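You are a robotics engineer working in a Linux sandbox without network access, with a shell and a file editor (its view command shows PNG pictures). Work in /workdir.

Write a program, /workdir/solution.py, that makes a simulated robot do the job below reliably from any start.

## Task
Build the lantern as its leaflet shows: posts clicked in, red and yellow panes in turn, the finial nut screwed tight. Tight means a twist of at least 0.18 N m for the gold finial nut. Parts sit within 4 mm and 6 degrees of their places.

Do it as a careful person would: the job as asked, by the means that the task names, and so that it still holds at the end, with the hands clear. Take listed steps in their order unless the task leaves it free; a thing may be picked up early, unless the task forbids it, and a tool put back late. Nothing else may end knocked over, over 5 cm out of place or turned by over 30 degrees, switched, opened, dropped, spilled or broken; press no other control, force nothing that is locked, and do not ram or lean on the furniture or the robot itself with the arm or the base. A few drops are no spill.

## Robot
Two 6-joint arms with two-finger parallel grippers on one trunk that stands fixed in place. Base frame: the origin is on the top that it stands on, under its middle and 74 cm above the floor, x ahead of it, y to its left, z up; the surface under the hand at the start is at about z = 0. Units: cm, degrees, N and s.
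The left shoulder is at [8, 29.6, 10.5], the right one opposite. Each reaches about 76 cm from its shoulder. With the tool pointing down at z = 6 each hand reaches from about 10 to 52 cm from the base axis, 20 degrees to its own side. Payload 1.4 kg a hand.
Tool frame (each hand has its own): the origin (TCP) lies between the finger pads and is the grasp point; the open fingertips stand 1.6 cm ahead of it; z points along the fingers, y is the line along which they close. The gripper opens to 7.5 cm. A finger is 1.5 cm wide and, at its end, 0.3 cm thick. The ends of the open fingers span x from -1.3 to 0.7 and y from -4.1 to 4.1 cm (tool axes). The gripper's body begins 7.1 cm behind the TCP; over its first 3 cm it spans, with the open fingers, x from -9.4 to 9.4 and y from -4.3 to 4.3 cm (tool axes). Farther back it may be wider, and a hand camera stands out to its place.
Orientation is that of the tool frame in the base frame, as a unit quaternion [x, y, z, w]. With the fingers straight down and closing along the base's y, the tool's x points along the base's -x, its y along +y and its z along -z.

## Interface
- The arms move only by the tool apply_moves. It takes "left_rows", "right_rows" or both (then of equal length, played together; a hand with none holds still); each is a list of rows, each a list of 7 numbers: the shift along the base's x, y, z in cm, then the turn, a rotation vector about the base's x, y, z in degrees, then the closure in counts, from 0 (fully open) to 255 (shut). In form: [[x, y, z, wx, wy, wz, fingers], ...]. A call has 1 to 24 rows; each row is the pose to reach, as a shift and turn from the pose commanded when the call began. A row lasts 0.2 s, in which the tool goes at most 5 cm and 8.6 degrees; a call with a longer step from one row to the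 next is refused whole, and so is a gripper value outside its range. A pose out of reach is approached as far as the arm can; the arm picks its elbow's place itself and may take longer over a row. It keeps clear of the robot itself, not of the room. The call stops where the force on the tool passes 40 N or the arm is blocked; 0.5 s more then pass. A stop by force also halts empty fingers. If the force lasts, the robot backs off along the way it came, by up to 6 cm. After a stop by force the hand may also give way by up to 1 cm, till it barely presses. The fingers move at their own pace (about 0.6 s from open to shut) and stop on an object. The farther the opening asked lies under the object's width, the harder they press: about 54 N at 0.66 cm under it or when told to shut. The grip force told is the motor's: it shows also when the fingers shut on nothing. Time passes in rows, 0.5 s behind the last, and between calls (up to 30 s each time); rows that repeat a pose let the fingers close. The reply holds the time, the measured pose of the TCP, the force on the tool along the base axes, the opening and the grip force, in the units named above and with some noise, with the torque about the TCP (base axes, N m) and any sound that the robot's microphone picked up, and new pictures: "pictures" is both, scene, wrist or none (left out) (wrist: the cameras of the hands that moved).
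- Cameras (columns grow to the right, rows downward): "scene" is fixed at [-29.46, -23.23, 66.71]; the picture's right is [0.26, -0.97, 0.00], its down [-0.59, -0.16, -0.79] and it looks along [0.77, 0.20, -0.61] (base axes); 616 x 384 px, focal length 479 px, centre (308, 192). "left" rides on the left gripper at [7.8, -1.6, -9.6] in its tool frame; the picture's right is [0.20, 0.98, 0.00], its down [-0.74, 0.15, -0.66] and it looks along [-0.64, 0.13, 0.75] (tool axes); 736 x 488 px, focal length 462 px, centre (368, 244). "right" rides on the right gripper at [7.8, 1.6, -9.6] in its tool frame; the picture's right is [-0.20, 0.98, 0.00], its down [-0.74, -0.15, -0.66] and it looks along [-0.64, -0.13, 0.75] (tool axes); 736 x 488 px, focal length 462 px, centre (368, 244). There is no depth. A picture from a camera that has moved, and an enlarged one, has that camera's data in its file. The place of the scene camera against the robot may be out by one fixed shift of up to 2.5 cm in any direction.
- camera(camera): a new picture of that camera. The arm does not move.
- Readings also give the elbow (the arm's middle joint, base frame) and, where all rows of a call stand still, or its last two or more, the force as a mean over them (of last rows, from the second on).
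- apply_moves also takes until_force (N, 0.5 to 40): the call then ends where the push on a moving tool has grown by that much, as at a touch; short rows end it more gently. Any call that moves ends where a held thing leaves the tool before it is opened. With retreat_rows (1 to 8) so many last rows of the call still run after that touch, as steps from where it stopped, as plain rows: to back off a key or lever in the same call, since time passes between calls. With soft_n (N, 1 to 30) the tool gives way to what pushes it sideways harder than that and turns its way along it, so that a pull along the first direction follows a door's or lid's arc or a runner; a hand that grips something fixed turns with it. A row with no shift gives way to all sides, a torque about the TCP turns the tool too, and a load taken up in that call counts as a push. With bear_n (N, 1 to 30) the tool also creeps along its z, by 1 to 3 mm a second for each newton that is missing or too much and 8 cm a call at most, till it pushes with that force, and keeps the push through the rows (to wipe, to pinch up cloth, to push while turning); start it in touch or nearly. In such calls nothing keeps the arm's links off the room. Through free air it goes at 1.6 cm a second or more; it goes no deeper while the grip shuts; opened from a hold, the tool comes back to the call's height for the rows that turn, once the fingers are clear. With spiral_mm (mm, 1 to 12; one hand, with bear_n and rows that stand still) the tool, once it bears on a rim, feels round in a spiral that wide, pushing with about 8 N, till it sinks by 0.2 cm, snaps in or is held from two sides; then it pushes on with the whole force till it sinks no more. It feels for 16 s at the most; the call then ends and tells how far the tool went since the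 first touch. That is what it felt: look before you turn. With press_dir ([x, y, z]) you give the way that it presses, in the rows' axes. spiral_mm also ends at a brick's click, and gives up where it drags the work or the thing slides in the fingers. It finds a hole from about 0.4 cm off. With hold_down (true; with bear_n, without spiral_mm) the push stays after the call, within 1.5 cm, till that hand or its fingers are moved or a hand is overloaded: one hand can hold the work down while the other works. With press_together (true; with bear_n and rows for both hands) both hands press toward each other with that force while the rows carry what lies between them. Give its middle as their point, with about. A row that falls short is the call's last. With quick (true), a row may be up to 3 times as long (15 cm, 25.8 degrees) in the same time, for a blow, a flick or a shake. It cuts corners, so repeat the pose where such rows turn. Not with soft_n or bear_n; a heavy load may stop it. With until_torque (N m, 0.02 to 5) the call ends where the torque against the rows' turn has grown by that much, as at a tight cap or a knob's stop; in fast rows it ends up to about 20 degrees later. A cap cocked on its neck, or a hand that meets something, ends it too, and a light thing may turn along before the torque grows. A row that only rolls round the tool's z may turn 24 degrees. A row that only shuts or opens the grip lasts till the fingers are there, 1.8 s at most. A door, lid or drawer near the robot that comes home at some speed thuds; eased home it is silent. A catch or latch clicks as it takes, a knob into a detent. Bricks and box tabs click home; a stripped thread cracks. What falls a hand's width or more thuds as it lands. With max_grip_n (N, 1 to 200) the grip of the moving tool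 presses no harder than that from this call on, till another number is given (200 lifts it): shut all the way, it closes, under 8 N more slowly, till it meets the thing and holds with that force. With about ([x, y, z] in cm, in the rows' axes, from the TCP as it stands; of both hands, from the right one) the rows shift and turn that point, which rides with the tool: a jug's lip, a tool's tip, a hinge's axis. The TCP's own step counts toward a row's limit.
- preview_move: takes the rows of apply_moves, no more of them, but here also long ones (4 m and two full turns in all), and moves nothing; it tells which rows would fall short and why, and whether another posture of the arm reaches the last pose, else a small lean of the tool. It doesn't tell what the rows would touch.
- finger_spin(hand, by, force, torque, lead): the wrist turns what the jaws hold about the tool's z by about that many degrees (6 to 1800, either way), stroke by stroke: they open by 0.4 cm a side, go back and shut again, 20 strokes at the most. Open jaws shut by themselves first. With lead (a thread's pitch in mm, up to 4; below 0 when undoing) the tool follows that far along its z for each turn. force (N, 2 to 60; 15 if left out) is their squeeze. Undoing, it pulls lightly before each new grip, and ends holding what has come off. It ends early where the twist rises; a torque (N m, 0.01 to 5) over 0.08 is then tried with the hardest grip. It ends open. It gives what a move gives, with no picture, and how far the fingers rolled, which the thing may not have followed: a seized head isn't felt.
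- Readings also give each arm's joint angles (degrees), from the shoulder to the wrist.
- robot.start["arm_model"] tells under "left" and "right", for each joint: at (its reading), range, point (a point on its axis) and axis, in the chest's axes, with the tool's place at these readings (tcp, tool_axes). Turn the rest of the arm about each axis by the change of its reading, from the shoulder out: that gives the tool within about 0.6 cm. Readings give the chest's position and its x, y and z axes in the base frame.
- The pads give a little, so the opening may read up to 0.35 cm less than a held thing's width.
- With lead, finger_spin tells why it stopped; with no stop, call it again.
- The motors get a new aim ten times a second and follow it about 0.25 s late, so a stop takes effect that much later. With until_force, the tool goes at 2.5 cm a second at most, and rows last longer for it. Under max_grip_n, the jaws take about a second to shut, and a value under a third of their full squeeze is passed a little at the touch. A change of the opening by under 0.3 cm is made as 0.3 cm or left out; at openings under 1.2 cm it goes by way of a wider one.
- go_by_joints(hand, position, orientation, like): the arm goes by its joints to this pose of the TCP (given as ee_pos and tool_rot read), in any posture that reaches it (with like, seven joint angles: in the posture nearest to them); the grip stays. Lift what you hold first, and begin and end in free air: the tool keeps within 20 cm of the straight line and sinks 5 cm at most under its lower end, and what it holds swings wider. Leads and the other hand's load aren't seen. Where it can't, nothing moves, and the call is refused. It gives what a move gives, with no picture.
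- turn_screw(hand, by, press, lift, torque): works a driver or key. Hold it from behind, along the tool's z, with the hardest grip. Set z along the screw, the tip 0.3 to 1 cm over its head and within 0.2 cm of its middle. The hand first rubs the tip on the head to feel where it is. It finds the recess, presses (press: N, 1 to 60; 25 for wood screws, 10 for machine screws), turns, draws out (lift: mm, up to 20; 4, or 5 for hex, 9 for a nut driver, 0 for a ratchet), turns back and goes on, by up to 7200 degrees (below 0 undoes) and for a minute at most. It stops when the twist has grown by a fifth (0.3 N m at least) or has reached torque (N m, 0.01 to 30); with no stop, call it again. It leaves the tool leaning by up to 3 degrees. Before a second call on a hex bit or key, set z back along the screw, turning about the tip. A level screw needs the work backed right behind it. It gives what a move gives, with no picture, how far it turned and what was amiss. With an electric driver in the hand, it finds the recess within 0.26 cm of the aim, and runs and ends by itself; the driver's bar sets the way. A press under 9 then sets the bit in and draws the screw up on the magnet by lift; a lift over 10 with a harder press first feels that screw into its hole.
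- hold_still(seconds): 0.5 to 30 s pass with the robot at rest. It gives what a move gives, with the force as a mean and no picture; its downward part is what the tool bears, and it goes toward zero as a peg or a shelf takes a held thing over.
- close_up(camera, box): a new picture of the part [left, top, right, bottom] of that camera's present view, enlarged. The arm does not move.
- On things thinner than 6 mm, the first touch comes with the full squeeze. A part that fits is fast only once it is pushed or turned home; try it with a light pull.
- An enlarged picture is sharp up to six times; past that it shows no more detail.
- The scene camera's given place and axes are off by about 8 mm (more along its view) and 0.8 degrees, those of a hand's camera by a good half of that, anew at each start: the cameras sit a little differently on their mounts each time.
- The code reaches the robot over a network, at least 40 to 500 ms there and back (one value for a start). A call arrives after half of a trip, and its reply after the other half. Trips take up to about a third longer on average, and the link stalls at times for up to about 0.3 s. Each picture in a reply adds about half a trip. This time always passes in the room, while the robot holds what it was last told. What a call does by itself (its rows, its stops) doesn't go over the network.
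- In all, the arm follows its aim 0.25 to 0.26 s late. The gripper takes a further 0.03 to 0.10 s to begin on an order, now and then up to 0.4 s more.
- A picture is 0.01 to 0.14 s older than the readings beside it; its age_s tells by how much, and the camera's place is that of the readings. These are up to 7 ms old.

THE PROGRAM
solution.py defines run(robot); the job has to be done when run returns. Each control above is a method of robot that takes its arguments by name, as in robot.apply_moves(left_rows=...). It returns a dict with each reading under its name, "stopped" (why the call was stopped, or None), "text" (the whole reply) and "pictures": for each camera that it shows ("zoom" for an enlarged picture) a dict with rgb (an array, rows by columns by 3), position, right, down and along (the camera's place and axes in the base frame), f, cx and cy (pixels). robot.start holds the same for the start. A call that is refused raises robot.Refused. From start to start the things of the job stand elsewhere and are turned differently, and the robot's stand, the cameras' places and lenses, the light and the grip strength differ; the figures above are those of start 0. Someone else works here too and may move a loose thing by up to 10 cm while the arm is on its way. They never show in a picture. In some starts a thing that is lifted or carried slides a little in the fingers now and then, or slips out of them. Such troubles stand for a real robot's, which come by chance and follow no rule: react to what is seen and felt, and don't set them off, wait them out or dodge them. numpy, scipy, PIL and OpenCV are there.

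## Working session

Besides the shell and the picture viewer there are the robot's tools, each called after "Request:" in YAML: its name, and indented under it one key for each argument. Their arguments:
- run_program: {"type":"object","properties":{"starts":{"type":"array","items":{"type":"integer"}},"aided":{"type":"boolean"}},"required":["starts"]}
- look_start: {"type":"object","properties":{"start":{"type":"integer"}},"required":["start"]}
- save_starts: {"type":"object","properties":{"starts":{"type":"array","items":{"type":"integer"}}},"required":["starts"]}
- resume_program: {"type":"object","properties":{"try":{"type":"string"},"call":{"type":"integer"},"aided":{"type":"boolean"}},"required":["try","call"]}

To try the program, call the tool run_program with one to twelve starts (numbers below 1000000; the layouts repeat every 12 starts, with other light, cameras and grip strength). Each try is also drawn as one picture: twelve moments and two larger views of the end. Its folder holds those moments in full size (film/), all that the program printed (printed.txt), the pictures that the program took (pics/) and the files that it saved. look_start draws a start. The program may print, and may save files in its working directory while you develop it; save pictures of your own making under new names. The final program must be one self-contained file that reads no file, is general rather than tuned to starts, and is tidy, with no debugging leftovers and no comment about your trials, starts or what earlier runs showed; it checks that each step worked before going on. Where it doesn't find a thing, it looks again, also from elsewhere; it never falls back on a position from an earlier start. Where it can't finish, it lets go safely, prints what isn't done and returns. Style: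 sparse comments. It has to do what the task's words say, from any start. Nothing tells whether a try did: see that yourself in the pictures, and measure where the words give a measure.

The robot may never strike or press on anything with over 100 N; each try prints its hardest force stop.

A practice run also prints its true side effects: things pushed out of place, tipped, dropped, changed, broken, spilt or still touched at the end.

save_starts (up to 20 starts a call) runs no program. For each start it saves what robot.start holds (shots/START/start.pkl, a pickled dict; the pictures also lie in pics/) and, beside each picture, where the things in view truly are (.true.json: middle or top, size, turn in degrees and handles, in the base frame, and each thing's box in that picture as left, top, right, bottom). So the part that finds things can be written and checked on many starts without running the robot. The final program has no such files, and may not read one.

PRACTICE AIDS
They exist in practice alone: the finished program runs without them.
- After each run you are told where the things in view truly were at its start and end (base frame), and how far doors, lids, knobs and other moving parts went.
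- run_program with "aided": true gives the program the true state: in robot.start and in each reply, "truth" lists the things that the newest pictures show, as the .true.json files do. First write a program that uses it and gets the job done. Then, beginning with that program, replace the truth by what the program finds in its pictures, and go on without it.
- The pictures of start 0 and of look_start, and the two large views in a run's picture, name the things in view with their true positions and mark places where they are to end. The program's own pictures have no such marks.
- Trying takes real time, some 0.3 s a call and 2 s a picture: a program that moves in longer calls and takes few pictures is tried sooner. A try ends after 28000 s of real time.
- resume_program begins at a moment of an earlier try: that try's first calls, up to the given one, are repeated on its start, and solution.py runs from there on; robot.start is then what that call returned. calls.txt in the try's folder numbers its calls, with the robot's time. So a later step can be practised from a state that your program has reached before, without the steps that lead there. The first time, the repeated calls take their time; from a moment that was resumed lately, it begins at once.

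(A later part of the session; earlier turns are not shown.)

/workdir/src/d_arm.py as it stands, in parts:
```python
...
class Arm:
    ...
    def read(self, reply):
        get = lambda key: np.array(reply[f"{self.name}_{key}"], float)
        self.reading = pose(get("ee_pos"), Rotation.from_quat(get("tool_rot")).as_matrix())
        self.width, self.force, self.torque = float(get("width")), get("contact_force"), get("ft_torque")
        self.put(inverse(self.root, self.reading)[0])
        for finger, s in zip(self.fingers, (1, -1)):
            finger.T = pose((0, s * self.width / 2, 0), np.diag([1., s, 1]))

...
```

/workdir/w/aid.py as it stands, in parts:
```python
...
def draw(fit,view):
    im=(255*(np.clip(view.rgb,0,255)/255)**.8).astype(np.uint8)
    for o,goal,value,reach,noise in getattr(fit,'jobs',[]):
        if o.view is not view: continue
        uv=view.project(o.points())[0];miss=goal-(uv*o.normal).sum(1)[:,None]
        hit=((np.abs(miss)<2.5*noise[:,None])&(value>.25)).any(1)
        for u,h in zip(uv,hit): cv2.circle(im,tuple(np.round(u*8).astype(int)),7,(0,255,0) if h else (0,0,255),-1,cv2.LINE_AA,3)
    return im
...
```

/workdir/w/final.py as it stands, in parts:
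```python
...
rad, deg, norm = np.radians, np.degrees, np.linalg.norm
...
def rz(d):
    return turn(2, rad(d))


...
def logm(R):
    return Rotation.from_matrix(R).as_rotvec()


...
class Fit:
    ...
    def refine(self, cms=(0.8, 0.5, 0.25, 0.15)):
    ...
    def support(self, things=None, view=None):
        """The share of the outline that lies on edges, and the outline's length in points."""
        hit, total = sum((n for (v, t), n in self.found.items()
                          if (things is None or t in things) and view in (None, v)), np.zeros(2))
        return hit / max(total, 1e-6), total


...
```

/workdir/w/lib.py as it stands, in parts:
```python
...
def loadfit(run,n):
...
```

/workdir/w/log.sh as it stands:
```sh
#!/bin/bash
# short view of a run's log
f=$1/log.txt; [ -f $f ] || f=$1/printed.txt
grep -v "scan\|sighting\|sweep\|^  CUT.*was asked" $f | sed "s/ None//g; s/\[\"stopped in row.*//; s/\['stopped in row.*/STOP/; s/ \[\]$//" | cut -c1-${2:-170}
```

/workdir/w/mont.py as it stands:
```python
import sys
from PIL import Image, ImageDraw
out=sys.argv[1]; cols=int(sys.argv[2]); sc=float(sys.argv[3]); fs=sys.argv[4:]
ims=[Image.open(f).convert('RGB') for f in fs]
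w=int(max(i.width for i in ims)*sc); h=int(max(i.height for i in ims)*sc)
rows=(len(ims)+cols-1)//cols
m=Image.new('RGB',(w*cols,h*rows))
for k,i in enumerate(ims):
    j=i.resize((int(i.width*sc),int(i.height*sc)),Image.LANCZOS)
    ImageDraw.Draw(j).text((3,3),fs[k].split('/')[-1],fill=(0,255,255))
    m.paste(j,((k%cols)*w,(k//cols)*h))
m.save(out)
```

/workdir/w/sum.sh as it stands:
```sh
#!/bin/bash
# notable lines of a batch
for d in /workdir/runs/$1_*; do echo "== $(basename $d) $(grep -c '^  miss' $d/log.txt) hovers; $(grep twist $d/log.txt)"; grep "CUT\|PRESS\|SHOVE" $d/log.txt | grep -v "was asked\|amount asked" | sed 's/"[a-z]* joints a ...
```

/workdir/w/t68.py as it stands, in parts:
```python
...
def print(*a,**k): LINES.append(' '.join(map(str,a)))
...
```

Request:
run_program:
  starts: [342,343,344,345,346,347,348,349]

```text
start 342: the program ran to its end; ended at 1201 s after 725 calls; force stops 0; side effects: none; picture: runs/047_start342/film.png
truly, at the start (base frame, cm): lantern base middle [23.6, -12.6, 7.2], turned 23.0 degrees; red lantern pane middle [25.8, -32.8, 5.1], turned -89.0 degrees; yellow lantern pane middle [26.0, -41.4, 5.1], turned -89.0 degrees; red lantern pane middle [33.5, -41.2, 5.1], turned -89.0 degrees; yellow lantern pane middle [33.3, -32.6, 5.1], turned -89.0 degrees; red lantern pane middle [40.8, -32.4, 5.1], turned -89.0 degrees; yellow lantern pane middle [41.0, -41.0, 5.1], turned -89.0 degrees; ring light middle [51.6, -31.9, 2.2], turned -72.0 degrees; lantern roof middle [46.9, -13.1, 1.9], turned -94.0 degrees; lantern post middle [17.0, 21.3, 5.3], turned -99.0 degrees; lantern post middle [15.9, 14.4, 5.3], turned -99.0 degrees; lantern post middle [23.9, 20.3, 5.3], turned -99.0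 degrees; lantern post middle [22.9, 13.3, 5.3], turned -99.0 degrees; lantern post middle [29.8, 12.3, 5.3], turned -99.0 degrees; gold finial nut middle [54.1, 9.7, 1.3], turned -113.0 degrees; short gold divider middle [41.0, 29.9, 1.8], turned 0.0 degrees
truly, at the end (base frame, cm): lantern base middle [23.1, -12.8, 7.2], turned 22.0 degrees; yellow lantern pane middle [20.7, -7.0, 5.7], turned 22.0 degrees; red lantern pane middle [16.9, -12.0, 5.7], turned 82.0 degrees; red lantern pane middle [26.7, -8.0, 5.7], turned -38.0 degrees; lantern roof middle [23.1, -12.7, 11.6], turned -97.0 degrees; lantern post middle [17.4, -8.4, 5.9], turned -168.0 degrees; lantern post middle [16.4, -15.6, 5.9], turned -157.0 degrees; lantern post middle [24.0, -5.7, 5.9], turned -116.0 degrees; gold finial nut middle [23.1, -12.8, 15.3], turned 140.0 degrees; fork carton middle [26.0, 29.4, 2.8], turned -90.0 degrees; short gold divider middle [26.0, 33.4, 1.8], turned 0.0 degrees; long gold divider middle [33.5, 36.9, 1.8], turned 0.0 degrees; pane holder middle [33.4, -36.9, 1.0], turned -89.0 degrees; divider holder middle [33.5, 32.7, 0.7], turned -90.0 degrees; short gold divider middle [41.0, 29.9, 1.8], turned 0.0 degrees; short gold divider middle [41.0, 33.4, 1.8], turned 0.0 degrees
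The lantern is built. [725]
cpu 64 MB 266 [725]

start 343: the program ran to its end; ended at 1590 s after 1031 calls; force stops 0; side effects: none; picture: runs/047_start343/film.png
truly, at the start (base frame, cm): lantern base middle [32.0, -11.0, 7.2], turned -90.0 degrees; red lantern pane middle [36.1, -26.1, 5.1], turned -102.0 degrees; yellow lantern pane middle [34.3, -34.5, 5.1], turned -102.0 degrees; red lantern pane middle [41.7, -36.1, 5.1], turned -102.0 degrees; yellow lantern pane middle [43.5, -27.7, 5.1], turned -102.0 degrees; red lantern pane middle [50.8, -29.3, 5.1], turned -102.0 degrees; yellow lantern pane middle [49.0, -37.7, 5.1], turned -102.0 degrees; ring light middle [16.7, -4.5, 2.2], turned 152.0 degrees; lantern roof middle [50.7, -10.6, 1.9], turned -90.0 degrees; lantern post middle [29.2, 22.1, 5.3], turned -108.0 degrees; lantern post middle [27.0, 15.5, 5.3], turned -108.0 degrees; lantern post middle [35.8, 19.9, 5.3], turned -108.0 degrees; lantern post middle [33.6, 13.3, 5.3], turned -108.0 degrees; lantern post middle [42.5, 17.7, 5.3], turned -108.0 degrees; lantern post middle [40.2, 11.1, 5.3], turned -108.0 degrees; gold finial nut middle [54.6, 17.9, 1.3], turned -147.0 degrees
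truly, at the end (base frame, cm): lantern base middle [31.6, -11.2, 7.2], turned -90.0 degrees; red lantern pane middle [25.4, -11.2, 5.7], turned -90.0 degrees; yellow lantern pane middle [28.7, -6.0, 5.7], turned 30.0 degrees; red lantern pane middle [34.8, -5.8, 5.7], turned -30.0 degrees; yellow lantern pane middle [37.9, -11.3, 5.7], turned -90.0 degrees; lantern roof middle [31.8, -11.2, 11.6], turned -90.0 degrees; lantern post middle [37.9, -7.6, 5.9], turned -140.0 degrees; lantern post middle [31.7, -4.0, 5.9], turned -131.0 degrees; lantern post middle [25.4, -7.6, 5.9], turned -160.0 degrees; gold finial nut middle [31.6, -11.2, 15.3], turned -77.0 degrees; fork carton middle [31.0, 34.4, 2.8], turned -90.0 degrees; short gold divider middle [31.0, 38.4, 1.8], turned 0.0 degrees; divider holder middle [38.5, 37.7, 0.7], turned -90.0 degrees; post holder middle [34.7, 16.6, 1.0], turned -108.0 degrees; long gold divider middle [38.5, 41.9, 1.8], turned 0.0 degrees; pane holder middle [42.6, -31.9, 1.0], turned -102.0 degrees
Setback: the red does not sit right [435]
Setback: the red does not go in [608]
The lantern is built. [1031]
cpu 126 MB 263 [1031]

start 344: the program ran to its end; ended at 1491 s after 814 calls; force stops 0; side effects: none; picture: runs/047_start344/film.png
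truly, at the start (base frame, cm): lantern base middle [16.1, -10.5, 7.2], turned 90.0 degrees; red lantern pane middle [21.6, -29.4, 5.1], turned -82.0 degrees; yellow lantern pane middle [22.8, -37.9, 5.1], turned -82.0 degrees; red lantern pane middle [30.2, -36.9, 5.1], turned -82.0 degrees; yellow lantern pane middle [29.0, -28.4, 5.1], turned -82.0 degrees; red lantern pane middle [36.5, -27.3, 5.1], turned -82.0 degrees; yellow lantern pane middle [37.6, -35.9, 5.1], turned -82.0 degrees; ring light middle [9.9, 3.2, 2.2], turned -1.0 degrees; lantern roof middle [40.5, -5.7, 1.9], turned 174.0 degrees; lantern post middle [26.1, 22.0, 5.3], turned -78.0 degrees; lantern post middle [27.6, 15.1, 5.3], turned -78.0 degrees; lantern post middle [33.0, 23.4, 5.3], turned -78.0 degrees; lantern post middle [34.4, 16.6, 5.3], turned -78.0 degrees; lantern post middle [39.8, 24.9, 5.3], turned -78.0 degrees; lantern post middle [41.3, 18.1, 5.3], turned -78.0 degrees; gold finial nut middle [49.0, 12.4, 1.3], turned -16.0 degrees
truly, at the end (base frame, cm): lantern base middle [16.3, -10.0, 7.2], turned 88.0 degrees; red lantern pane middle [19.6, -4.7, 5.7], turned 148.0 degrees; yellow lantern pane middle [13.4, -4.6, 5.7], turned 28.0 degrees; lantern roof middle [16.3, -10.1, 11.6], turned -152.0 degrees; lantern post middle [16.5, -2.8, 5.9], turned -102.0 degrees; lantern post middle [22.7, -6.6, 5.9], turned -132.0 degrees; gold finial nut middle [16.3, -10.0, 15.3], turned -34.0 degrees; fork carton middle [21.0, 34.4, 2.8], turned -90.0 degrees; pane holder middle [29.6, -32.6, 1.0], turned -82.0 degrees; short gold divider middle [21.0, 38.4, 1.8], turned 0.0 degrees; short gold divider middle [36.0, 34.9, 1.8], turned 0.0 degrees; divider holder middle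 [28.5, 37.7, 0.7], turned -90.0 degrees; long gold divider middle [28.5, 41.9, 1.8], turned 0.0 degrees; short gold divider middle [36.0, 38.4, 1.8], turned 0.0 degrees; post holder middle [33.7, 20.0, 1.0], turned -78.0 degrees
The lantern is built. [814]
cpu 154 MB 242 [814]

start 345: the program ran to its end; ended at 1090 s after 708 calls; force stops 0; side effects: none; picture: runs/047_start345/film.png
truly, at the start (base frame, cm): lantern base middle [20.9, -9.4, 7.2], turned -140.0 degrees; red lantern pane middle [23.7, -27.6, 5.1], turned -95.0 degrees; yellow lantern pane middle [23.0, -36.2, 5.1], turned -95.0 degrees; red lantern pane middle [30.5, -36.8, 5.1], turned -95.0 degrees; yellow lantern pane middle [31.2, -28.2, 5.1], turned -95.0 degrees; red lantern pane middle [38.6, -28.8, 5.1], turned -95.0 degrees; yellow lantern pane middle [37.9, -37.4, 5.1], turned -95.0 degrees; ring light middle [14.3, 9.7, 2.2], turned -109.0 degrees; lantern roof middle [46.7, -11.1, 1.9], turned -95.0 degrees; lantern post middle [28.2, 25.3, 5.3], turned -104.0 degrees; lantern post middle [26.5, 18.5, 5.3], turned -104.0 degrees; lantern post middle [35.0, 23.6, 5.3], turned -104.0 degrees; lantern post middle [33.3, 16.8, 5.3], turned -104.0 degrees; lantern post middle [41.8, 22.0, 5.3], turned -104.0 degrees; lantern post middle [40.1, 15.2, 5.3], turned -104.0 degrees; gold finial nut middle [51.4, 4.1, 1.3], turned -100.0 degrees
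truly, at the end (base frame, cm): lantern base middle [21.0, -8.9, 7.2], turned -142.0 degrees; red lantern pane middle [23.3, -3.1, 5.7], turned 158.0 degrees; lantern roof middle [20.9, -8.9, 11.6], turned -84.0 degrees; lantern post middle [19.9, -1.8, 5.9], turned -124.0 degrees; lantern post middle [26.6, -4.5, 5.9], turned -113.0 degrees; gold finial nut middle [21.0, -8.9, 15.3], turned -78.0 degrees; fork carton middle [26.0, 34.4, 2.8], turned -90.0 degrees; pane holder middle [30.8, -32.5, 1.0], turned -95.0 degrees; short gold divider middle [26.0, 38.4, 1.8], turned 0.0 degrees; post holder middle [34.2, 20.2, 1.0], turned -104.0 degrees; divider holder middle [33.5, 37.7, 0.7], turned -90.0 degrees; long gold divider middle [33.5, 41.9, 1.8], turned 0.0 degrees; short gold divider middle [41.0, 34.9, 1.8], turned 0.0 degrees; short gold divider middle [41.0, 38.4, 1.8], turned 0.0 degrees
The lantern is built. [708]
cpu 78 MB 242 [708]

start 346: the program ran to its end; ended at 1937 s after 1367 calls; force stops 0; side effects: none; picture: runs/047_start346/film.png
truly, at the start (base frame, cm): lantern base middle [22.9, -9.8, 7.2], turned 79.0 degrees; red lantern pane middle [36.2, -27.3, 5.1], turned -96.0 degrees; yellow lantern pane middle [35.3, -35.9, 5.1], turned -96.0 degrees; red lantern pane middle [42.8, -36.7, 5.1], turned -96.0 degrees; yellow lantern pane middle [43.7, -28.1, 5.1], turned -96.0 degrees; red lantern pane middle [51.1, -28.9, 5.1], turned -96.0 degrees; yellow lantern pane middle [50.2, -37.4, 5.1], turned -96.0 degrees; ring light middle [57.2, 16.0, 2.2], turned 59.0 degrees; lantern roof middle [51.4, -9.0, 1.9], turned -85.0 degrees; lantern post middle [23.6, 24.0, 5.3], turned -115.0 degrees; lantern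 post middle [20.6, 17.6, 5.3], turned -115.0 degrees; lantern post middle [29.9, 21.0, 5.3], turned -115.0 degrees; lantern post middle [27.0, 14.7, 5.3], turned -115.0 degrees; lantern post middle [36.3, 18.1, 5.3], turned -115.0 degrees; lantern post middle [33.4, 11.7, 5.3], turned -115.0 degrees; gold finial nut middle [36.0, -7.7, 1.3], turned 101.0 degrees
truly, at the end (base frame, cm): lantern base middle [23.1, -9.4, 7.2], turned 76.0 degrees; red lantern pane middle [17.1, -7.9, 5.7], turned -104.0 degrees; red lantern pane middle [27.4, -4.9, 5.7], turned -44.0 degrees; yellow lantern pane middle [21.3, -3.4, 5.7], turned -164.0 degrees; yellow lantern pane middle [29.1, -10.9, 5.7], turned -104.0 degrees; lantern roof middle [23.1, -9.5, 11.6], turned -44.0 degrees; lantern post middle [16.2, -11.4, 5.9], turned -170.0 degrees; lantern post middle [17.9, -4.4, 5.9], turned 166.0 degrees; lantern post middle [24.8, -2.4, 5.9], turned -146.0 degrees; lantern post middle [30.0, -7.4, 5.9], turned -124.0 degrees; gold finial nut middle [23.1, -9.4, 15.3], turned -126.0 degrees; fork carton middle [31.0, 34.4, 2.8], turned -90.0 degrees; short gold divider middle [31.0, 38.4, 1.8], turned 0.0 degrees; post holder middle [28.5, 17.9, 1.0], turned -115.0 degrees; divider holder middle [38.5, 37.7, 0.7], turned -90.0 degrees; long gold divider middle [38.5, 41.9, 1.8], turned 0.0 degrees
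Setback: the red does not go in [498]
Setback: the red does not go in [738]
The lantern is built. [1367]
cpu 219 MB 275 [1367]

start 347: the program ran to its end; ended at 1275 s after 805 calls; force stops 0; side effects: none; picture: runs/047_start347/film.png
truly, at the start (base frame, cm): lantern base middle [36.0, -7.0, 7.2], turned -14.0 degrees; red lantern pane middle [52.5, -5.3, 5.1], turned -3.0 degrees; yellow lantern pane middle [61.1, -5.8, 5.1], turned -3.0 degrees; red lantern pane middle [61.5, 1.7, 5.1], turned -3.0 degrees; yellow lantern pane middle [52.9, 2.2, 5.1], turned -3.0 degrees; red lantern pane middle [53.4, 9.7, 5.1], turned -3.0 degrees; yellow lantern pane middle [61.9, 9.2, 5.1], turned -3.0 degrees; ring light middle [3.1, 14.7, 2.2], turned 36.0 degrees; lantern roof middle [34.2, 16.7, 1.9], turned -1.0 degrees; lantern post middle [13.0, 0.5, 5.3], turned 4.0 degrees; lantern post middle [20.0, 0.9, 5.3], turned 4.0 degrees; lantern post middle [12.5, 7.5, 5.3], turned 4.0 degrees; lantern post middle [19.5, 7.9, 5.3], turned 4.0 degrees; lantern post middle [12.0, 14.5, 5.3], turned 4.0 degrees; lantern post middle [19.0, 14.9, 5.3], turned 4.0 degrees; gold finial nut middle [16.2, -10.0, 1.3], turned 152.0 degrees
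truly, at the end (base frame, cm): lantern base middle [35.8, -7.0, 7.2], turned -14.0 degrees; red lantern pane middle [29.8, -8.6, 5.7], turned -74.0 degrees; yellow lantern pane middle [34.3, -13.0, 5.7], turned -14.0 degrees; lantern roof middle [35.9, -7.0, 11.6], turned -14.0 degrees; lantern post middle [30.8, -12.1, 5.9], turned -64.0 degrees; lantern post middle [28.9, -5.2, 5.9], turned 27.0 degrees; lantern post middle [37.8, -13.9, 5.9], turned -43.0 degrees; gold finial nut middle [35.8, -7.0, 15.3], turned 88.0 degrees; lantern leaflet middle [36.0, 37.1, 13.3], turned 0.0 degrees; post holder middle [16.0, 7.7, 1.0], turned 4.0 degrees
Setback: the base is not seen where it was [642]
The lantern is built. [805]
cpu 93 MB 264 [805]

start 348: the program ran to its end; ended at 1454 s after 887 calls; force stops 0; side effects: none; picture: runs/047_start348/film.png
truly, at the start (base frame, cm): lantern base middle [36.1, -14.3, 7.2], turned 63.0 degrees; red lantern pane middle [54.3, -3.2, 5.1], turned 3.0 degrees; yellow lantern pane middle [62.9, -2.8, 5.1], turned 3.0 degrees; red lantern pane middle [62.5, 4.7, 5.1], turned 3.0 degrees; yellow lantern pane middle [53.9, 4.2, 5.1], turned 3.0 degrees; red lantern pane middle [53.6, 11.7, 5.1], turned 3.0 degrees; yellow lantern pane middle [62.2, 12.2, 5.1], turned 3.0 degrees; lantern roof middle [35.4, 17.9, 1.9], turned 0.0 degrees; lantern post middle [10.4, -12.5, 5.3], turned 1.0 degrees; lantern post middle [17.4, -12.4, 5.3], turned 1.0 degrees; lantern post middle [10.3, -5.5, 5.3], turned 1.0 degrees; lantern post middle [17.3, -5.4, 5.3], turned 1.0 degrees; lantern post middle [10.2, 1.5, 5.3], turned 1.0 degrees; lantern post middle [17.2, 1.6, 5.3], turned 1.0 degrees; gold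 finial nut middle [33.0, 5.2, 1.3], turned -111.0 degrees; lantern leaflet middle [36.0, 37.1, 13.3], turned 0.0 degrees
truly, at the end (base frame, cm): lantern base middle [35.5, -14.2, 7.2], turned 62.0 degrees; lantern roof middle [35.7, -14.2, 11.6], turned -58.0 degrees; gold finial nut middle [35.5, -14.2, 15.3], turned 71.0 degrees; lantern leaflet middle [36.0, 37.1, 13.3], turned 0.0 degrees; post holder middle [13.8, -5.5, 1.0], turned 1.0 degrees
Setback: the roof does not sit right [595]
Setback: the roof does not sit right [647]
The lantern is built. [887]
cpu 83 MB 259 [887]

start 349: the program ran to its end; ended at 1292 s after 857 calls; force stops 0; side effects: none; picture: runs/047_start349/film.png
truly, at the start (base frame, cm): lantern base middle [19.8, -12.8, 7.2], turned 66.0 degrees; red lantern pane middle [28.9, -31.3, 5.1], turned -103.0 degrees; yellow lantern pane middle [26.9, -39.6, 5.1], turned -103.0 degrees; red lantern pane middle [34.2, -41.4, 5.1], turned -103.0 degrees; yellow lantern pane middle [36.2, -33.0, 5.1], turned -103.0 degrees; red lantern pane middle [43.5, -34.7, 5.1], turned -103.0 degrees; yellow lantern pane middle [41.5, -43.1, 5.1], turned -103.0 degrees; ring light middle [44.8, 6.5, 2.2], turned -24.0 degrees; lantern roof middle [47.3, -14.6, 1.9], turned -97.0 degrees; lantern post middle [18.2, 20.0, 5.3], turned -82.0 degrees; lantern post middle [19.2, 13.1, 5.3], turned -82.0 degrees; lantern post middle [25.1, 21.0, 5.3], turned -82.0 degrees; lantern post middle [26.1, 14.0, 5.3], turned -82.0 degrees; lantern post middle [32.1, 21.9, 5.3], turned -82.0 degrees; lantern post middle [33.0, 15.0, 5.3], turned -82.0 degrees; gold finial nut middle [14.4, 3.2, 1.3], turned 147.0 degrees
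truly, at the end (base frame, cm): lantern base middle [19.8, -12.5, 7.2], turned 65.0 degrees; red lantern pane middle [14.1, -9.9, 5.7], turned -115.0 degrees; red lantern pane middle [24.9, -9.0, 5.7], turned -55.0 degrees; yellow lantern pane middle [19.3, -6.3, 5.7], turned 4.0 degrees; ring light middle [19.8, -12.6, 4.8], turned 162.0 degrees; lantern roof middle [19.8, -12.6, 11.6], turned -54.0 degrees; lantern post middle [26.9, -11.9, 5.9], turned -105.0 degrees; lantern post middle [12.6, -13.2, 5.9], turned -175.0 degrees; lantern post middle [15.7, -6.6, 5.9], turned -164.0 degrees; lantern post middle [22.8, -6.0, 5.9], turned -96.0 degrees; gold finial nut middle [19.8, -12.5, 15.3], turned 93.0 degrees; short gold divider middle [26.0, 33.4, 1.8], turned 0.0 degrees; long gold divider middle [33.5, 36.9, 1.8], turned 0.0 degrees; divider holder middle [33.5, 32.7, 0.7], turned -90.0 degrees; short gold divider middle [41.0, 29.9, 1.8], turned 0.0 degrees; short gold divider middle [41.0, 33.4, 1.8], turned 0.0 degrees
The lantern is built. [857]
cpu 107 MB 249 [857]
```

```bash
cd /workdir; w/sum.sh 047 | cut -c1-200; for s in 343 346; do echo "#### $s"; w/log.sh runs/047_start$s 130 | grep "^RED\|^YELLOW\|Setback\|lower 0.7\|closed\|watch" | awk '/^RED/{p=1} p' | sed 's/ lag / L/; s/ tq .* w / w/' | head -62; done
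```

```text
== 047_start342 17 hovers; The nut's twist is 0.33 N m.
== 047_start343 41 hovers; The nut's twist is 0.31 N m.
  CUT right 848 q [ 35.   2.  98.  60.  10. -32.] tcp [ 31.62 -10.46  14.17] F [ 0.8 -1.3  1.2] ['the right tool went since the first touch: [0.11, 0.16, -2.51]', 'stopped in row 2 (right hand): it sa
== 047_start344 22 hovers; The nut's twist is 0.31 N m.
  CUT left 784 q [-77.  22.  72.  70.  20. -44.] tcp [ 16.9  -10.2   15.61] F [ 1.2 -0.8  0.6] ["left hand out of reach, approached as far as the arm can: row 1 (row 1: the arm can't take that pose fr
== 047_start345 18 hovers; The nut's twist is 0.35 N m.
== 047_start346 59 hovers; The nut's twist is 0.40 N m.
== 047_start347 18 hovers; The nut's twist is 0.35 N m.
== 047_start348 22 hovers; The nut's twist is 0.38 N m.
== 047_start349 25 hovers; The nut's twist is 0.34 N m.
  CUT right 651 q [ 49. -25. 122.  58.   3. -10.] tcp [ 19.97 -12.36  14.18] F [3.3 0.3 6. ] ['the right tool went since the first touch: [0.04, 0.26, -2.5]', 'stopped in row 2 (right hand): it sank a
#### 343
RED  [ 25.5 -10.7   1.1] 11.4 right lean 15.0 15.0
  [308] closed right L[-0.6  0.6  0.6] F [-1.7  1.  -0.5] w0.34
  watch 460 11.9 [[ 9. 13. 23.]] [-59. -19. 111.  57.   6. -28.]
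  [321] lower 0.7 at [-0.    0.01  0.84] right L[ 0.2 -1.2  2.2] F [0.8 1.  1.2] w0.34
RED  [ 35.1 -15.9   1.1] 9.3 right lean 15.0 15.0
  [336] closed right L[0.2 0.3 1.4] F [-0.2 -0.8  0.1] w0.34
  watch 594 14.4 [[21.  7. 25.]] [-36.   3. 108.  10. -64. -38.]
  [350] lower 0.7 at [ 0.02 -0.02  0.72] right L[-1.2 -0.8  1.5] F [0.2 0.2 1.6] w0.32
RED DETOUR [ 36.1 -25.8   0.5] 7.8 right lean 30.0 30.0
  [367] closed right L[ 0.8 -0.6  1.5] F [4.8 0.1 3.3] w5.04
  watch 586 12.7 [[48. 12. 23.]] [-32.   5. 100.  14. -35.  86.]
  [384] lower 0.7 at [ 0.65 -0.17  1.36] right L[ 7.  -0.6  8.1] F [-1.  -0.5  6.4] w5.06
  [399] lower 0.7 at [ 0.38 -0.08  1.18] right L[ 4.4 -1.7  6.2] F [0.8 0.1 6.1] w5.06
  [410] lower 0.7 at [ 0.61 -0.02  1.08] right L[ 4.7 -0.3  5.2] F [ 1.5 -0.4  5.6] w5.06
  [422] lower 0.7 at [0.16 0.02 1.07] right L[0.4 0.4 4.5] F [-1.1  0.2  3.5] w5.06
  [430] lower 0.7 at [0.04 0.02 0.78] right L[-1.3  0.2  2.3] F [-0.6 -0.5  3.2] w5.04
Setback: the red does not sit right
RED DETOUR [ 16. -14.   0.] -3.0 right lean 9.0 10.0
  [485] closed right L[ 2.  -0.4  3.5] F [ 2.2 -0.4  7.7] w5.02
RED DETOUR [ 41.9 -35.6   0.5] 1.2 right lean 30.0 60.0
  [503] closed right L[-1.  -3.6  3.6] F [-0.7 -3.7  1.6] w5.04
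  watch 599 13.6 [[52. -0. 24.]] [-45.  35.  56.  46. -20. 103.]
  [520] lower 0.7 at [ 0.35 -0.01  1.36] right L[ 2.5 -0.3  7.4] F [-1.1 -2.2  4.2] w5.04
  [529] lower 0.7 at [ 0.3  -0.05  1.24] right L[ 1.3 -0.2  5.6] F [-1.3  0.4  4.5] w5.04
  [544] lower 0.7 at [ 0.34 -0.14  1.2 ] right L[ 2.  -1.1  5.8] F [-3.9  1.4  1.9] w5.04
  [555] lower 0.7 at [ 0.44 -0.07  1.34] right L[ 2.5 -0.1  6.7] F [-1.7  0.2  4.2] w5.04
  [563] lower 0.7 at [ 0.3  -0.07  1.37] right L[ 2.2 -0.1  7.2] F [-0.9  0.2  3.9] w5.04
  [574] lower 0.7 at [ 0.38 -0.07  1.35] right L[ 2.2 -0.6  6.4] F [-1.2  0.8  4.8] w5.04
  [586] lower 0.7 at [ 0.27 -0.12  1.28] right L[ 1.6 -0.8  6.4] F [ 2.1 -0.1  4. ] w5.04
  [592] lower 0.7 at [ 0.19 -0.05  1.13] right L[ 0.6 -1.   5.1] F [-0.4  2.2  2.5] w5.04
  [605] lower 0.7 at [0.37 0.   1.4 ] right L[ 1.7 -0.2  7.3] F [-2.1 -0.5  4.3] w5.04
Setback: the red does not go in
  watch 584 13.6 [[44.  5. 25.]] [-48.   7. 101.  12. -11.  95.]
  [651] lower 0.7 at [-0.03 -0.07  0.64] right L[-1.4 -0.7 -2.5] F [-0.5 -0.5  1.9] w5.02
RED  [34.7 -5.1  1. ] 6.7 right lean 10.0 10.0
  [667] closed right L[-0.2  0.1  0.2] F [-0.5  0.6 -0.7] w0.34
  watch 443 14.2 [[43. 27. 28.]] [-16.   4.  80.  69. -34. 103.]
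  [684] lower 0.7 at [-0.02 -0.02  0.75] right L[-0.8 -0.8  0.5] F [2.1 1.8 1.5] w0.34
YELLOW  [ 28.7 -16.1   1.1] 10.1 right lean 15.0 15.0
  [698] closed right L[-0.2 -0.1  0.2] F [1.  0.5 0.4] w0.34
  watch 561 14.0 [[41. 12. 30.]] [-40.   3.  82.  62. -26. 110.]
  [714] lower 0.7 at [-0.05 -0.03  0.88] right L[-0.2  0.9  1.7] F [1.3 1.5 1.9] w0.34
YELLOW  [28.4 -5.3  1. ] 10.0 right lean 15.0 15.0
  [730] closed right L[-0.1 -0.8  0.5] F [-0.7  0.6 -0.2] w0.34
  watch 460 14.3 [[21. 24. 25.]] [ -8.   3. 100.  79. -56.  21.]
  [748] lower 0.7 at [ 0.05 -0.09  0.71] right L[-0.5 -1.1  0.1] F [2.3 3.3 1.5] w0.32
YELLOW DETOUR [ 36.1 -25.7   0.5] 6.9 right lean 40.0 40.0
  [764] closed right L[-0.7 -0.4  0.8] F [ 3.1 -1.7  0.7] w5.04
  watch 542 12.4 [[19.  4. 28.]] [-43.   5.  91.  49. -31. -34.]
  [777] lower 0.7 at [ 0.02 -0.05  0.85] right L[-1.   0.8  1.7] F [-0.1  0.1  2. ] w5.04
YELLOW  [ 38.  -10.5   1. ] 11.0 right lean 15.0 15.0
  [791] closed right L[-0.1 -0.6 -0.1] F [-1.4 -0.1  0.2] w0.34
  watch 544 13.7 [[13.  4. 28.]] [-47. -11. 107.  50. -16. -61.]
  [808] lower 0.7 at [-0.16 -0.13  1.32] right L[-2.5 -1.   8.2] F [ 0.3  0.6 17.2] w0.34
  [816] lower 0.7 at [-0.03  0.    0.79] right L[-1.5  0.8  2.4] F [-0.2 -0.3  1.6] w0.34
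  [831] closed right L[0.2 1.5 1.3] F [-5.1 -3.   0.6] w3.46
  watch 549 12.1 [[10. 18. 35.]] [-36. -16.  87.  82. -33. -10.]
  [865] closed left L[-1.1  1.3 -1.2] F [ 3.7 -1.7  0.4] w2.75
  [889] closed right L[ 0.8 -0.8  2.3] F [0.8 3.  7.7] w2.69
  watch 522 12.9 [[39. 21. 24.]] [-31.  12.  78.  70. -18.  79.]
#### 346
RED  [17.9 -8.   1.1] 9.5 right lean 10.0 10.0
  [315] closed right L[ 2.3  0.6 -0.1] F [0.1 0.6 0.3] w0.33
  watch 423 13.0 [[46.  0. 34.]] [ -25.   36.   60.   76.  -64. -111.]
  [336] lower 0.7 at [-0.05  0.03  0.88] right L[-0.3 -0.6  2.8] F [-0.9  1.1  1.6] w0.33
RED DETOUR [ 37.8 -26.4   0.5] 7.2 right lean 30.0 30.0
  [351] closed right L[ 0.1  0.4 -1.4] F [ 0.  -0.4  0.2] w5.05
  watch 587 13.2 [[27.  1. 20.]] [-43.  20.  82.  33. -46. -12.]
  [366] lower 0.7 at [ 0.96 -0.11  1.31] right L[9.6 0.5 8.2] F [1.5 0.  7.6] w5.05
  [377] lower 0.7 at [-0.12 -0.02  0.62] right L[-0.9  0.5  2.2] F [0.6 0.1 1.9] w5.05
RED  [ 26.3 -15.    1.1] 9.4 right lean 10.0 10.0
  [391] closed right L[-0.8 -0.   1.7] F [-0.9 -0.7  1.2] w0.33
  watch 563 14.4 [[17. 10. 26.]] [-36.  -2. 106.  49. -48. -31.]
  [404] lower 0.7 at [-0.02 -0.05  1.23] right L[-0.6 -0.6  5. ] F [ 0.6 -0.2 23. ] w0.33
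  [410] lower 0.7 at [-0.1  -0.1   1.38] right L[-1.5 -0.1  6.7] F [ 0.5  0.  21.9] w0.33
  [418] lower 0.7 at [-0.03 -0.05  1.22] right L[-1.2 -1.9  7. ] F [-0.8 -1.2 24.1] w0.33
  [430] lower 0.7 at [-0.07 -0.08  1.42] right L[-0.3 -0.3  7.5] F [ 0.1 -0.3 21.2] w0.33
  [441] lower 0.7 at [0.53 0.19 1.24] right L[4.9 2.2 6.4] F [ 0.7  0.7 16.7] w0.33
  [458] lower 0.7 at [-0.03  0.05  1.24] right L[-0.3 -0.9  6.7] F [-3.7 -1.7 24. ] w0.33
  [469] lower 0.7 at [0.43 0.15 1.19] right L[4.3 2.2 5.9] F [ 1.  -1.6 11.6] w0.33
  [482] lower 0.7 at [-0.   -0.06  1.18] right L[16.3  8.8 10.4] F [-1.7 -0.3 20.8] w0.33
  [494] lower 0.7 at [0.12 0.02 1.2 ] right L[0.5 0.9 6.4] F [-3.  -2.4 18.2] w0.33
Setback: the red does not go in
RED DETOUR [34.  4.  0.] -2.9 left lean 5.0 5.0
  [548] closed left L[-4.5  4.4  1.4] F [ 2.  -1.5  6.3] w5.03
RED DETOUR [ 52.9 -27.5   0.5] 0.6 right lean 30.0 60.0
  [570] closed right L[-9.2 11.3  2.6] F [-11.   -3.2  18.9] w5.0
  watch 584 13.9 [[55.  8. 27.]] [-34.  16.  92.   9. -26. 111.]
  [588] lower 0.7 at [ 0.27 -0.03  1.1 ] right L[ 4.3 -1.   9.2] F [ 0.2 -0.4  3.5] w5.0
  [599] lower 0.7 at [ 0.06 -0.04  0.86] right L[ 0.  -0.8  5.3] F [0.6 0.2 2. ] w5.0
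RED DETOUR [ 37.9 -26.4   0.5] 9.0 right lean 45.0 45.0
  [615] closed right L[-0.9  0.7 -1.3] F [-0.5  0.2  0. ] w5.05
  watch 597 13.0 [[34. 15. 21.]] [-54.  -4. 114.  32.  12.  72.]
  [632] lower 0.7 at [ 0.56 -0.01  1.38] right L[ 6.3 -0.5  7.8] F [-0.1 -1.4  5.6] w5.05
  [643] lower 0.7 at [ 0.66 -0.04  1.42] right L[ 5.3 -0.6  6.8] F [ 2.4 -0.6  4.6] w5.05
  [655] lower 0.7 at [ 0.48 -0.01  1.31] right L[ 3.6 -0.5  6.4] F [-0.6 -0.1  5.1] w5.05
  [666] lower 0.7 at [ 0.56 -0.03  1.4 ] right L[4.1 0.2 4.8] F [-1.  -0.4  3.9] w5.05
  [678] lower 0.7 at [ 0.32 -0.08  1.42] right L[ 3.4 -0.3  7.4] F [-0.1  0.9  5.1] w5.05
  [695] lower 0.7 at [0.33 0.02 1.38] right L[ 3.2 -0.1  7.2] F [ 0.2 -0.6  4.1] w5.08
  [704] lower 0.7 at [0.23 0.02 1.44] right L[ 2.3 -0.7  7.9] F [-1.3 -0.9  3.7] w5.08
  [718] lower 0.7 at [0.33 0.01 1.38] right L[ 3.1 -0.8  8.9] F [ 1.  -1.5  3.4] w5.08
  [735] lower 0.7 at [0.24 0.1  1.46] right L[1.3 0.9 6.1] F [ 0.1 -0.7  3.4] w5.08
Setback: the red does not go in
RED DETOUR [34.  4.  0.] -2.6 right lean 5.0 5.0
  [782] closed right L[-3.8 -3.2  1.6] F [-1.1  0.9 12. ] w5.03
RED DETOUR [ 38.  -26.4   0.5] 0.1 right lean 30.0 60.0
  [803] closed right L[-1.9  1.9  1.1] F [-1.4 -3.4  0.1] w5.03
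  watch 598 14.5 [[41. -1. 23.]] [-58.  13.  96.  15.  -5.  89.]
  [818] lower 0.7 at [0.01 0.16 0.53] right L[-1.4 -0.1  0.7] F [ 0.1 -1.1  1.6] w5.03
RED DETOUR [ 26.2 -15.1   1.1] 0.8 right lean 6.0 5.0
  [833] closed right L[-0.3  0.8  1.3] F [-1.2  0.9 -0.4] w0.33
  watch 586 14.3 [[17.  8. 26.]] [-38.  -2. 103.  55. -36. -37.]
  [848] lower 0.7 at [-0.08  0.03  0.77] right L[ 0.7 -0.3  2.4] F [ 1.5 -1.2  1.8] w0.33
RED  [ 26.2 -15.    1.1] 12.0 right lean 15.0 15.0
  [864] closed right L[0.3 0.6 0.4] F [-2.5 -1.1 -0.8] w0.33
  watch 592 14.1 [[16. 11. 28.]] [-34.  -3. 108.  55. -56. -35.]
  [881] lower 0.7 at [0.02 0.06 0.78] right L[-2.7 -0.6  1.1] F [-1.  -1.6  0.4] w0.33
RED DETOUR [ 38.  -26.4   0.5] 5.1 right lean 15.0 15.0
  [895] closed right L[ 0.7  0.5 -1.8] F [ 1.6  1.4 -1.2] w5.05
  watch 595 13.1 [[41. 18. 21.]] [-33.   0.  99.  62. -28. 111.]
  [906] lower 0.7 at [-0.1  -0.03  0.68] right L[-2.4  0.5  0.7] F [2.9 0.2 1.1] w5.05
RED  [28.  -4.4  1.1] 6.1 right lean 0.0 0.0
  [919] closed right L[-0.5  1.7 -0.5] F [-0.5 -0.3  0.2] w0.33
```

```bash
cd /workdir && w/log.sh runs/047_start346 170 | grep -A22 "^RED  \[ 26.3" | cut -c1-165; w/log.sh runs/047_start346 170 | grep -A22 "Setback: the red does not go in" | head -24 | cut -c1-150; ls runs/047_start346/f040*; python3 w/mont.py /tmp/m.png 2 1 runs/047_start346/f040[12]_*.jpg runs/047_start346/f040[89]_*.jpg
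```

```text
RED  [ 26.3 -15.    1.1] 9.4 right lean 10.0 10.0
  [386] fix pane rack: 1.00:72 all 0.97:205 palm(3.4,0.3) pane rack(0.2,0.1)
  [389] fix pane rack: 1.00:68 all 0.97:250 palm(0.8,0.1) pane rack(0.4,0.1)
  [391] closed right lag [-0.8 -0.   1.7] F [-0.9 -0.7  1.2] tq [ 0.01  0.01 -0.02] w 0.33
  watch 563 14.4 [[17. 10. 26.]] [-36.  -2. 106.  49. -48. -31.]
  [396] fix base: 0.96:182/0.95:75 all 0.92:518 | 0.92:238/1.00:55 all 0.92:551 palm(2.0,0.1) palm(4.4,0.5) red(1.3,0.3) base(0.1,0.2)
  [401] fix base: 0.92:223/0.69:25 all 0.89:543 | 0.88:223/1.00:48 all 0.90:531 palm(0.6,0.1) palm(0.6,0.1) red(0.5,0.2) base(0.1,0.1)
  miss [0.12 0.17]
  [404] lower 0.7 at [-0.02 -0.05  1.23] right lag [-0.6 -0.6  5. ] F [ 0.6 -0.2 23. ] tq [ 0.09 -0.11  0.02] w 0.33
  [407] fix base: 0.93:225/0.71:27 all 0.90:540 | 0.90:222/1.00:47 all 0.91:529 palm(1.2,0.1) palm(0.5,0.1) red(2.4,1.7) base(0.4,0.1)
  miss [0.12 1.52]
  [410] lower 0.7 at [-0.1  -0.1   1.38] right lag [-1.5 -0.1  6.7] F [ 0.5  0.  21.9] tq [ 0.06 -0.09  0.01] w 0.33
  [415] fix base: 0.91:227/0.63:29 all 0.89:549 | 0.90:222/1.00:38 all 0.91:513 palm(0.6,0.1) palm(0.2,0.1) red(0.8,0.4) base(0.1,0.0)
  miss [0.15 0.52]
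  [418] lower 0.7 at [-0.03 -0.05  1.22] right lag [-1.2 -1.9  7. ] F [-0.8 -1.2 24.1] tq [ 0.13 -0.15 -0.03] w 0.33
  [423] fix base: 0.91:226/0.76:28 all 0.90:542 | 0.90:223/1.00:41 all 0.90:516 palm(0.8,0.1) palm(0.4,0.1) red(1.1,0.9) base(0.2,0.1)
  miss [0.09 1.15]
  [430] lower 0.7 at [-0.07 -0.08  1.42] right lag [-0.3 -0.3  7.5] F [ 0.1 -0.3 21.2] tq [ 0.02 -0.04 -0.03] w 0.33
  [433] fix base: 0.94:211/0.71:27 all 0.91:526 | 0.91:223/1.00:47 all 0.92:531 palm(0.7,0.1) palm(0.2,0.0) red(1.2,0.9) base(0.3,0.0)
  miss [0.2  0.82]
  [441] lower 0.7 at [0.53 0.19 1.24] right lag [4.9 2.2 6.4] F [ 0.7  0.7 16.7] tq [0.05 0.06 0.  ] w 0.33
  [446] before slid: 0.90:220/0.64:30 all 0.89:531 | 0.91:224/0.50:36 all 0.86:507 palm(0.6,0.3) palm(0.4,0.1) red(3.6,2.7) base(0.2,0.0)
  [446] fix base: 0.90:219/0.69:41 all 0.89:539 | 0.92:222/1.00:40 all 0.91:517 palm(0.7,0.3) palm(0.3,0.0) red(0.0,0.0) base(0.2,0.0)
Setback: the red does not go in
  review base 0.87 [0.2 0.1] [0.9 1.  0.9 0.7 1.  0.8 0.7 0.9 0.9]
  review pane rack 0.84 [0.1 0.1] [0.8 1.  1.  1. ]
  review post rack 0.89 [0.4 0.1] [0.9]
  review roof 0.86 [0.1 0.1] [0.9]
  review nut 0.85 [0.1 0.5] [0.9]
CHECKPOINT 523 t=705
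  [526] lower -0.1 at [ 0.17  0.12 -0.04] right lag [ 1.9 -2.1  3.9] F [1.6 0.4 3.5] tq [-0.08  0.02  0.03] w 0.33
CHECKPOINT 528 t=716
RED DETOUR [34.  4.  0.] -2.9 left lean 5.0 5.0
  [533] glance red: 1.00:70 all 1.00:70 palm(11.4,0.8) red(10.9,13.9)
  [535] fix red: 1.00:151 all 1.00:151 palm(11.2,1.2) red(10.9,13.4)
  [538] fix red: 1.00:165 all 1.00:165 palm(1.4,0.2) red(1.0,0.4)
  [541] touch [0.   0.14 0.38] left lag [ 0.1  1.7 -2. ] F [ 1.3 -0.4  1.3] tq [0.07 0.01 0.05] w 6.83
  [542] touch [ 0.13 -0.06  0.26] left lag [ 1.4  1.  -1.7] F [-5.7  3.6 -0.5] tq [ 0.02 -0.05 -0.01] w 6.83
  [543] touch [-0.19  0.01 -0.01] left lag [-0.5  1.1 -2.9] F [ 7.2 -4.   1. ] tq [ 0.05  0.06 -0.01] w 6.83
  [544] touch [-0.19  0.06 -0.08] left lag [-2.4  1.7 -2.2] F [ 2.4 -2.4  2. ] tq [0.06 0.06 0.  ] w 6.83
  [545] touch [-0.09  0.04 -0.1 ] left lag [-3.3  2.2 -1. ] F [-7.  3.  0.] tq [ 0.05 -0.04  0.03] w 6.83
  [546] touch [-0.06  0.09 -0.12] left lag [-3.9  3.1  0.3] F [ 5.7 -4.1  7.9] tq [ 0.31  0.1  -0.01] w 6.83
  [547] touch [-0.1   0.03 -0.13] left lag [-4.8  3.5  1.7] F [ 4.6 -2.1  8. ] tq [0.31 0.16 0.03] w 6.83
  [548] closed left lag [-4.5  4.4  1.4] F [ 2.  -1.5  6.3] tq [ 0.22  0.01 -0.05] w 5.03
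  [552] lower -0.1 at [ 0.09 -0.13  0.02] left lag [2.  0.3 2.5] F [ 0.9 -0.2  1.8] tq [ 0.07 -0.01 -0.03] w 5.03
CHECKPOINT 554 t=764
--
runs/047_start346/f0401_0_fix_base.jpg
runs/047_start346/f0401_1_fix_base.jpg
runs/047_start346/f0407_0_fix_base.jpg
runs/047_start346/f0407_1_fix_base.jpgTraceback (most recent call last):
  File "/workdir/w/mont.py", line 4, in <module>
    ims=[Image.open(f).convert('RGB') for f in fs]
         ~~~~~~~~~~^^^
    fp = builtins.open(filename, "rb")
FileNotFoundError: [Errno 2] No such file or directory: 'runs/047_start346/f040[89]_*.jpg'
```

View /tmp/m.png

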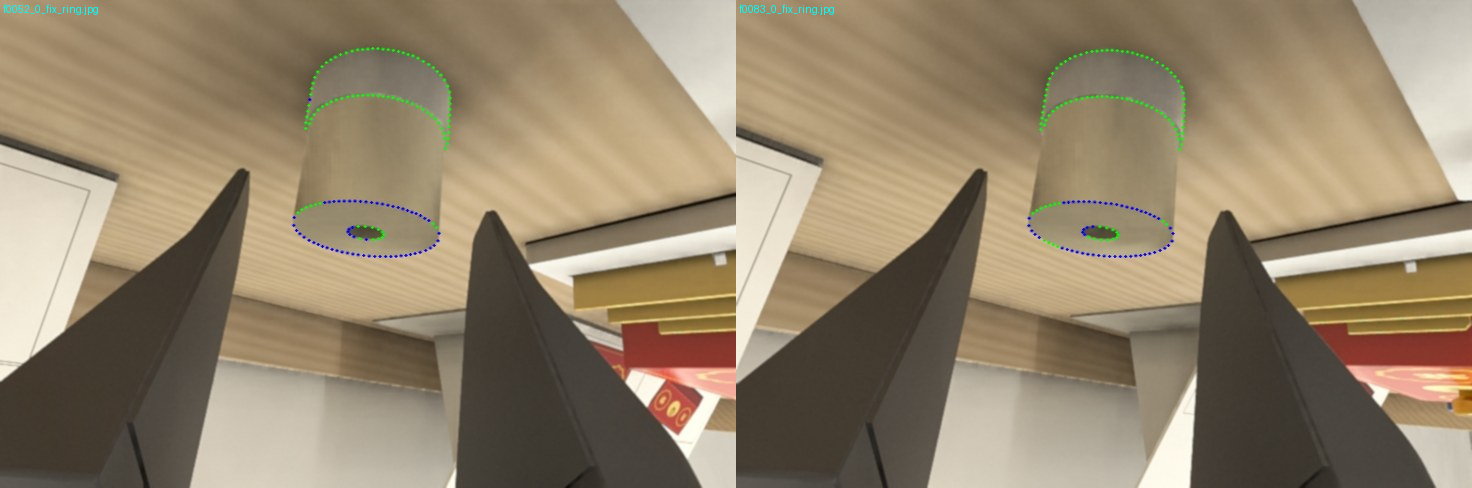

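```bash
cd /workdir && python3 w/mont.py /tmp/m.png 2 1 runs/047_start346/f0401_*.jpg runs/047_start346/f0407_*.jpg
```

```text
(no output)
```

View /tmp/m.png

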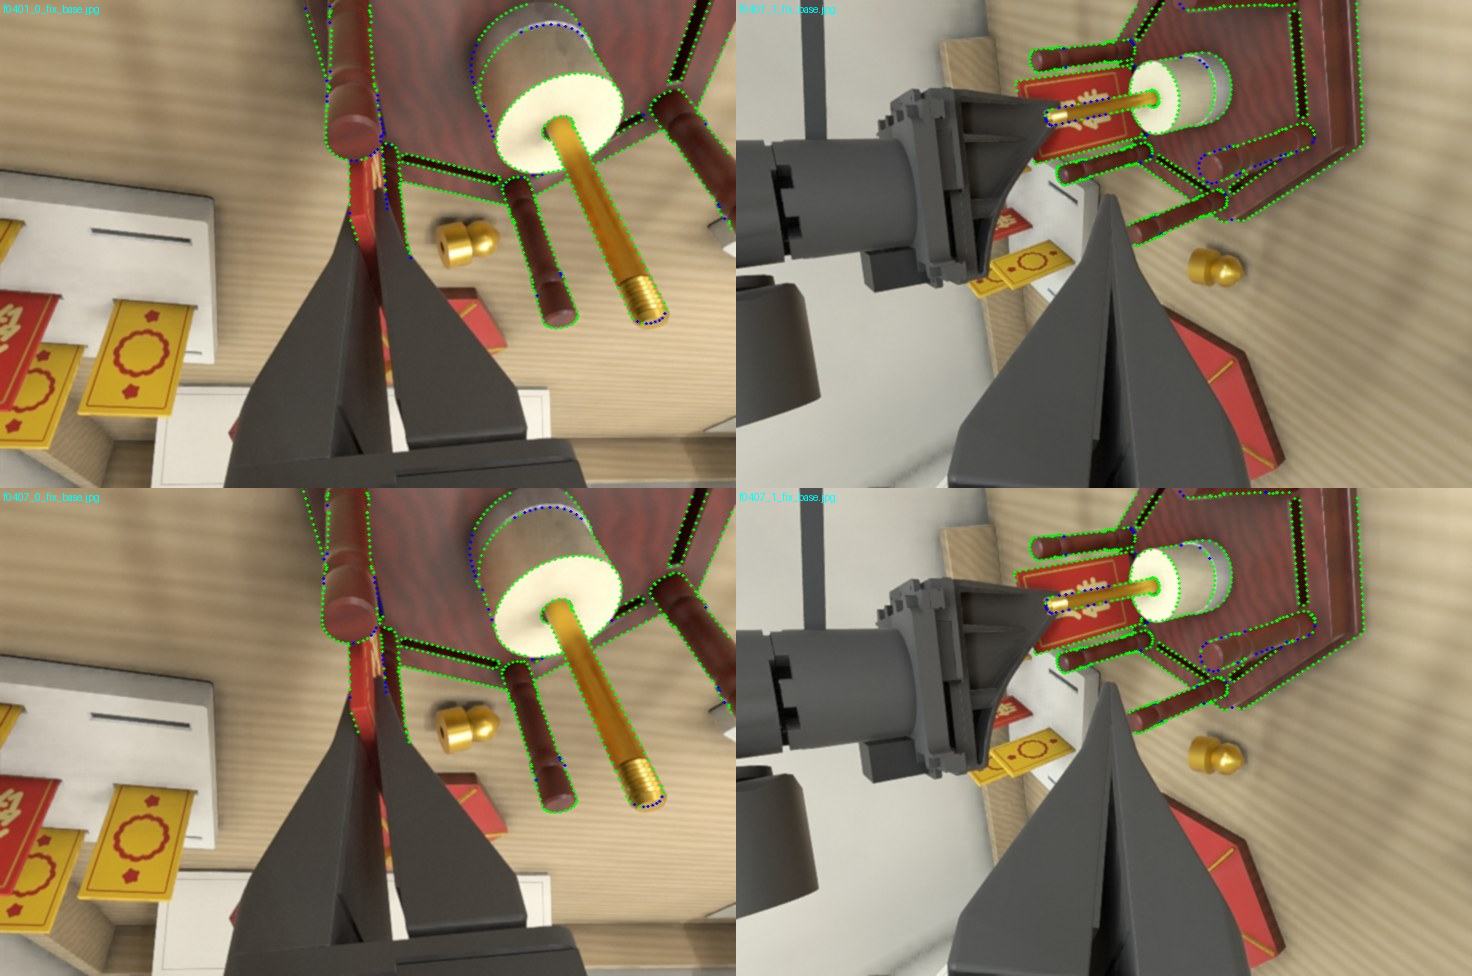

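```bash
cd /workdir && cat > /tmp/a.py <<'P'
exec(open('w/lib.py').read())
run='runs/047_start346'
ims=[]
for n in (396,401,415,423):
    fit,_=loadfit(run,n)
    part=[k for k in fit.free if k.kind=='red' and k.parent.kind=='palm'][0];base=[k for k in fit.free if k.kind=='base'][0]
    print(n,'before',part.T[:3,3],deg(logm(part.T[:3,:3]@rz(0))).round(1), 'foot in hand y',part.T[1,3].round(2),'axis y',deg(part.T[1,2]).round(2),'x',deg(part.T[1,0]).round(2))
    fit.refine((1.2,.8,.5,.25,.15) if n==396 else (.5,.25,.15))
    print(n,'after foot y',part.T[1,3].round(2),'axis y',deg(part.T[1,2]).round(2),'x',deg(part.T[1,0]).round(2))
    if n in (396,401):
        fit.support();v=fit.looks[0][0];im=draw(fit,v);ims.append(cv2.resize(im[0:300,230:480],None,fx=3,fy=3,interpolation=cv2.INTER_CUBIC))
Image.fromarray(np.hstack(ims)).save('/tmp/m.png')
P
python3 /tmp/a.py
```

```text
396 before [ 0.93 -0.02  8.41] [  -0.3 -169.8   -0.2] foot in hand y -0.02 axis y 0.13 x 0.19
396 after foot y -0.02 axis y -0.11 x -0.0
401 before [ 0.82 -0.02  8.35] [   0.  -169.9    0.2] foot in hand y -0.02 axis y -0.11 x -0.0
401 after foot y 0.01 axis y -0.26 x 0.06
415 before [ 1.04 -0.01  8.23] [   0.1 -168.2    0.2] foot in hand y -0.01 axis y -0.12 x -0.05
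415 after foot y -0.0 axis y -0.14 x 0.01
423 before [ 1.12 -0.    8.19] [   0.  -167.8    0.2] foot in hand y -0.0 axis y -0.14 x 0.01
423 after foot y 0.0 axis y -0.22 x 0.05
```

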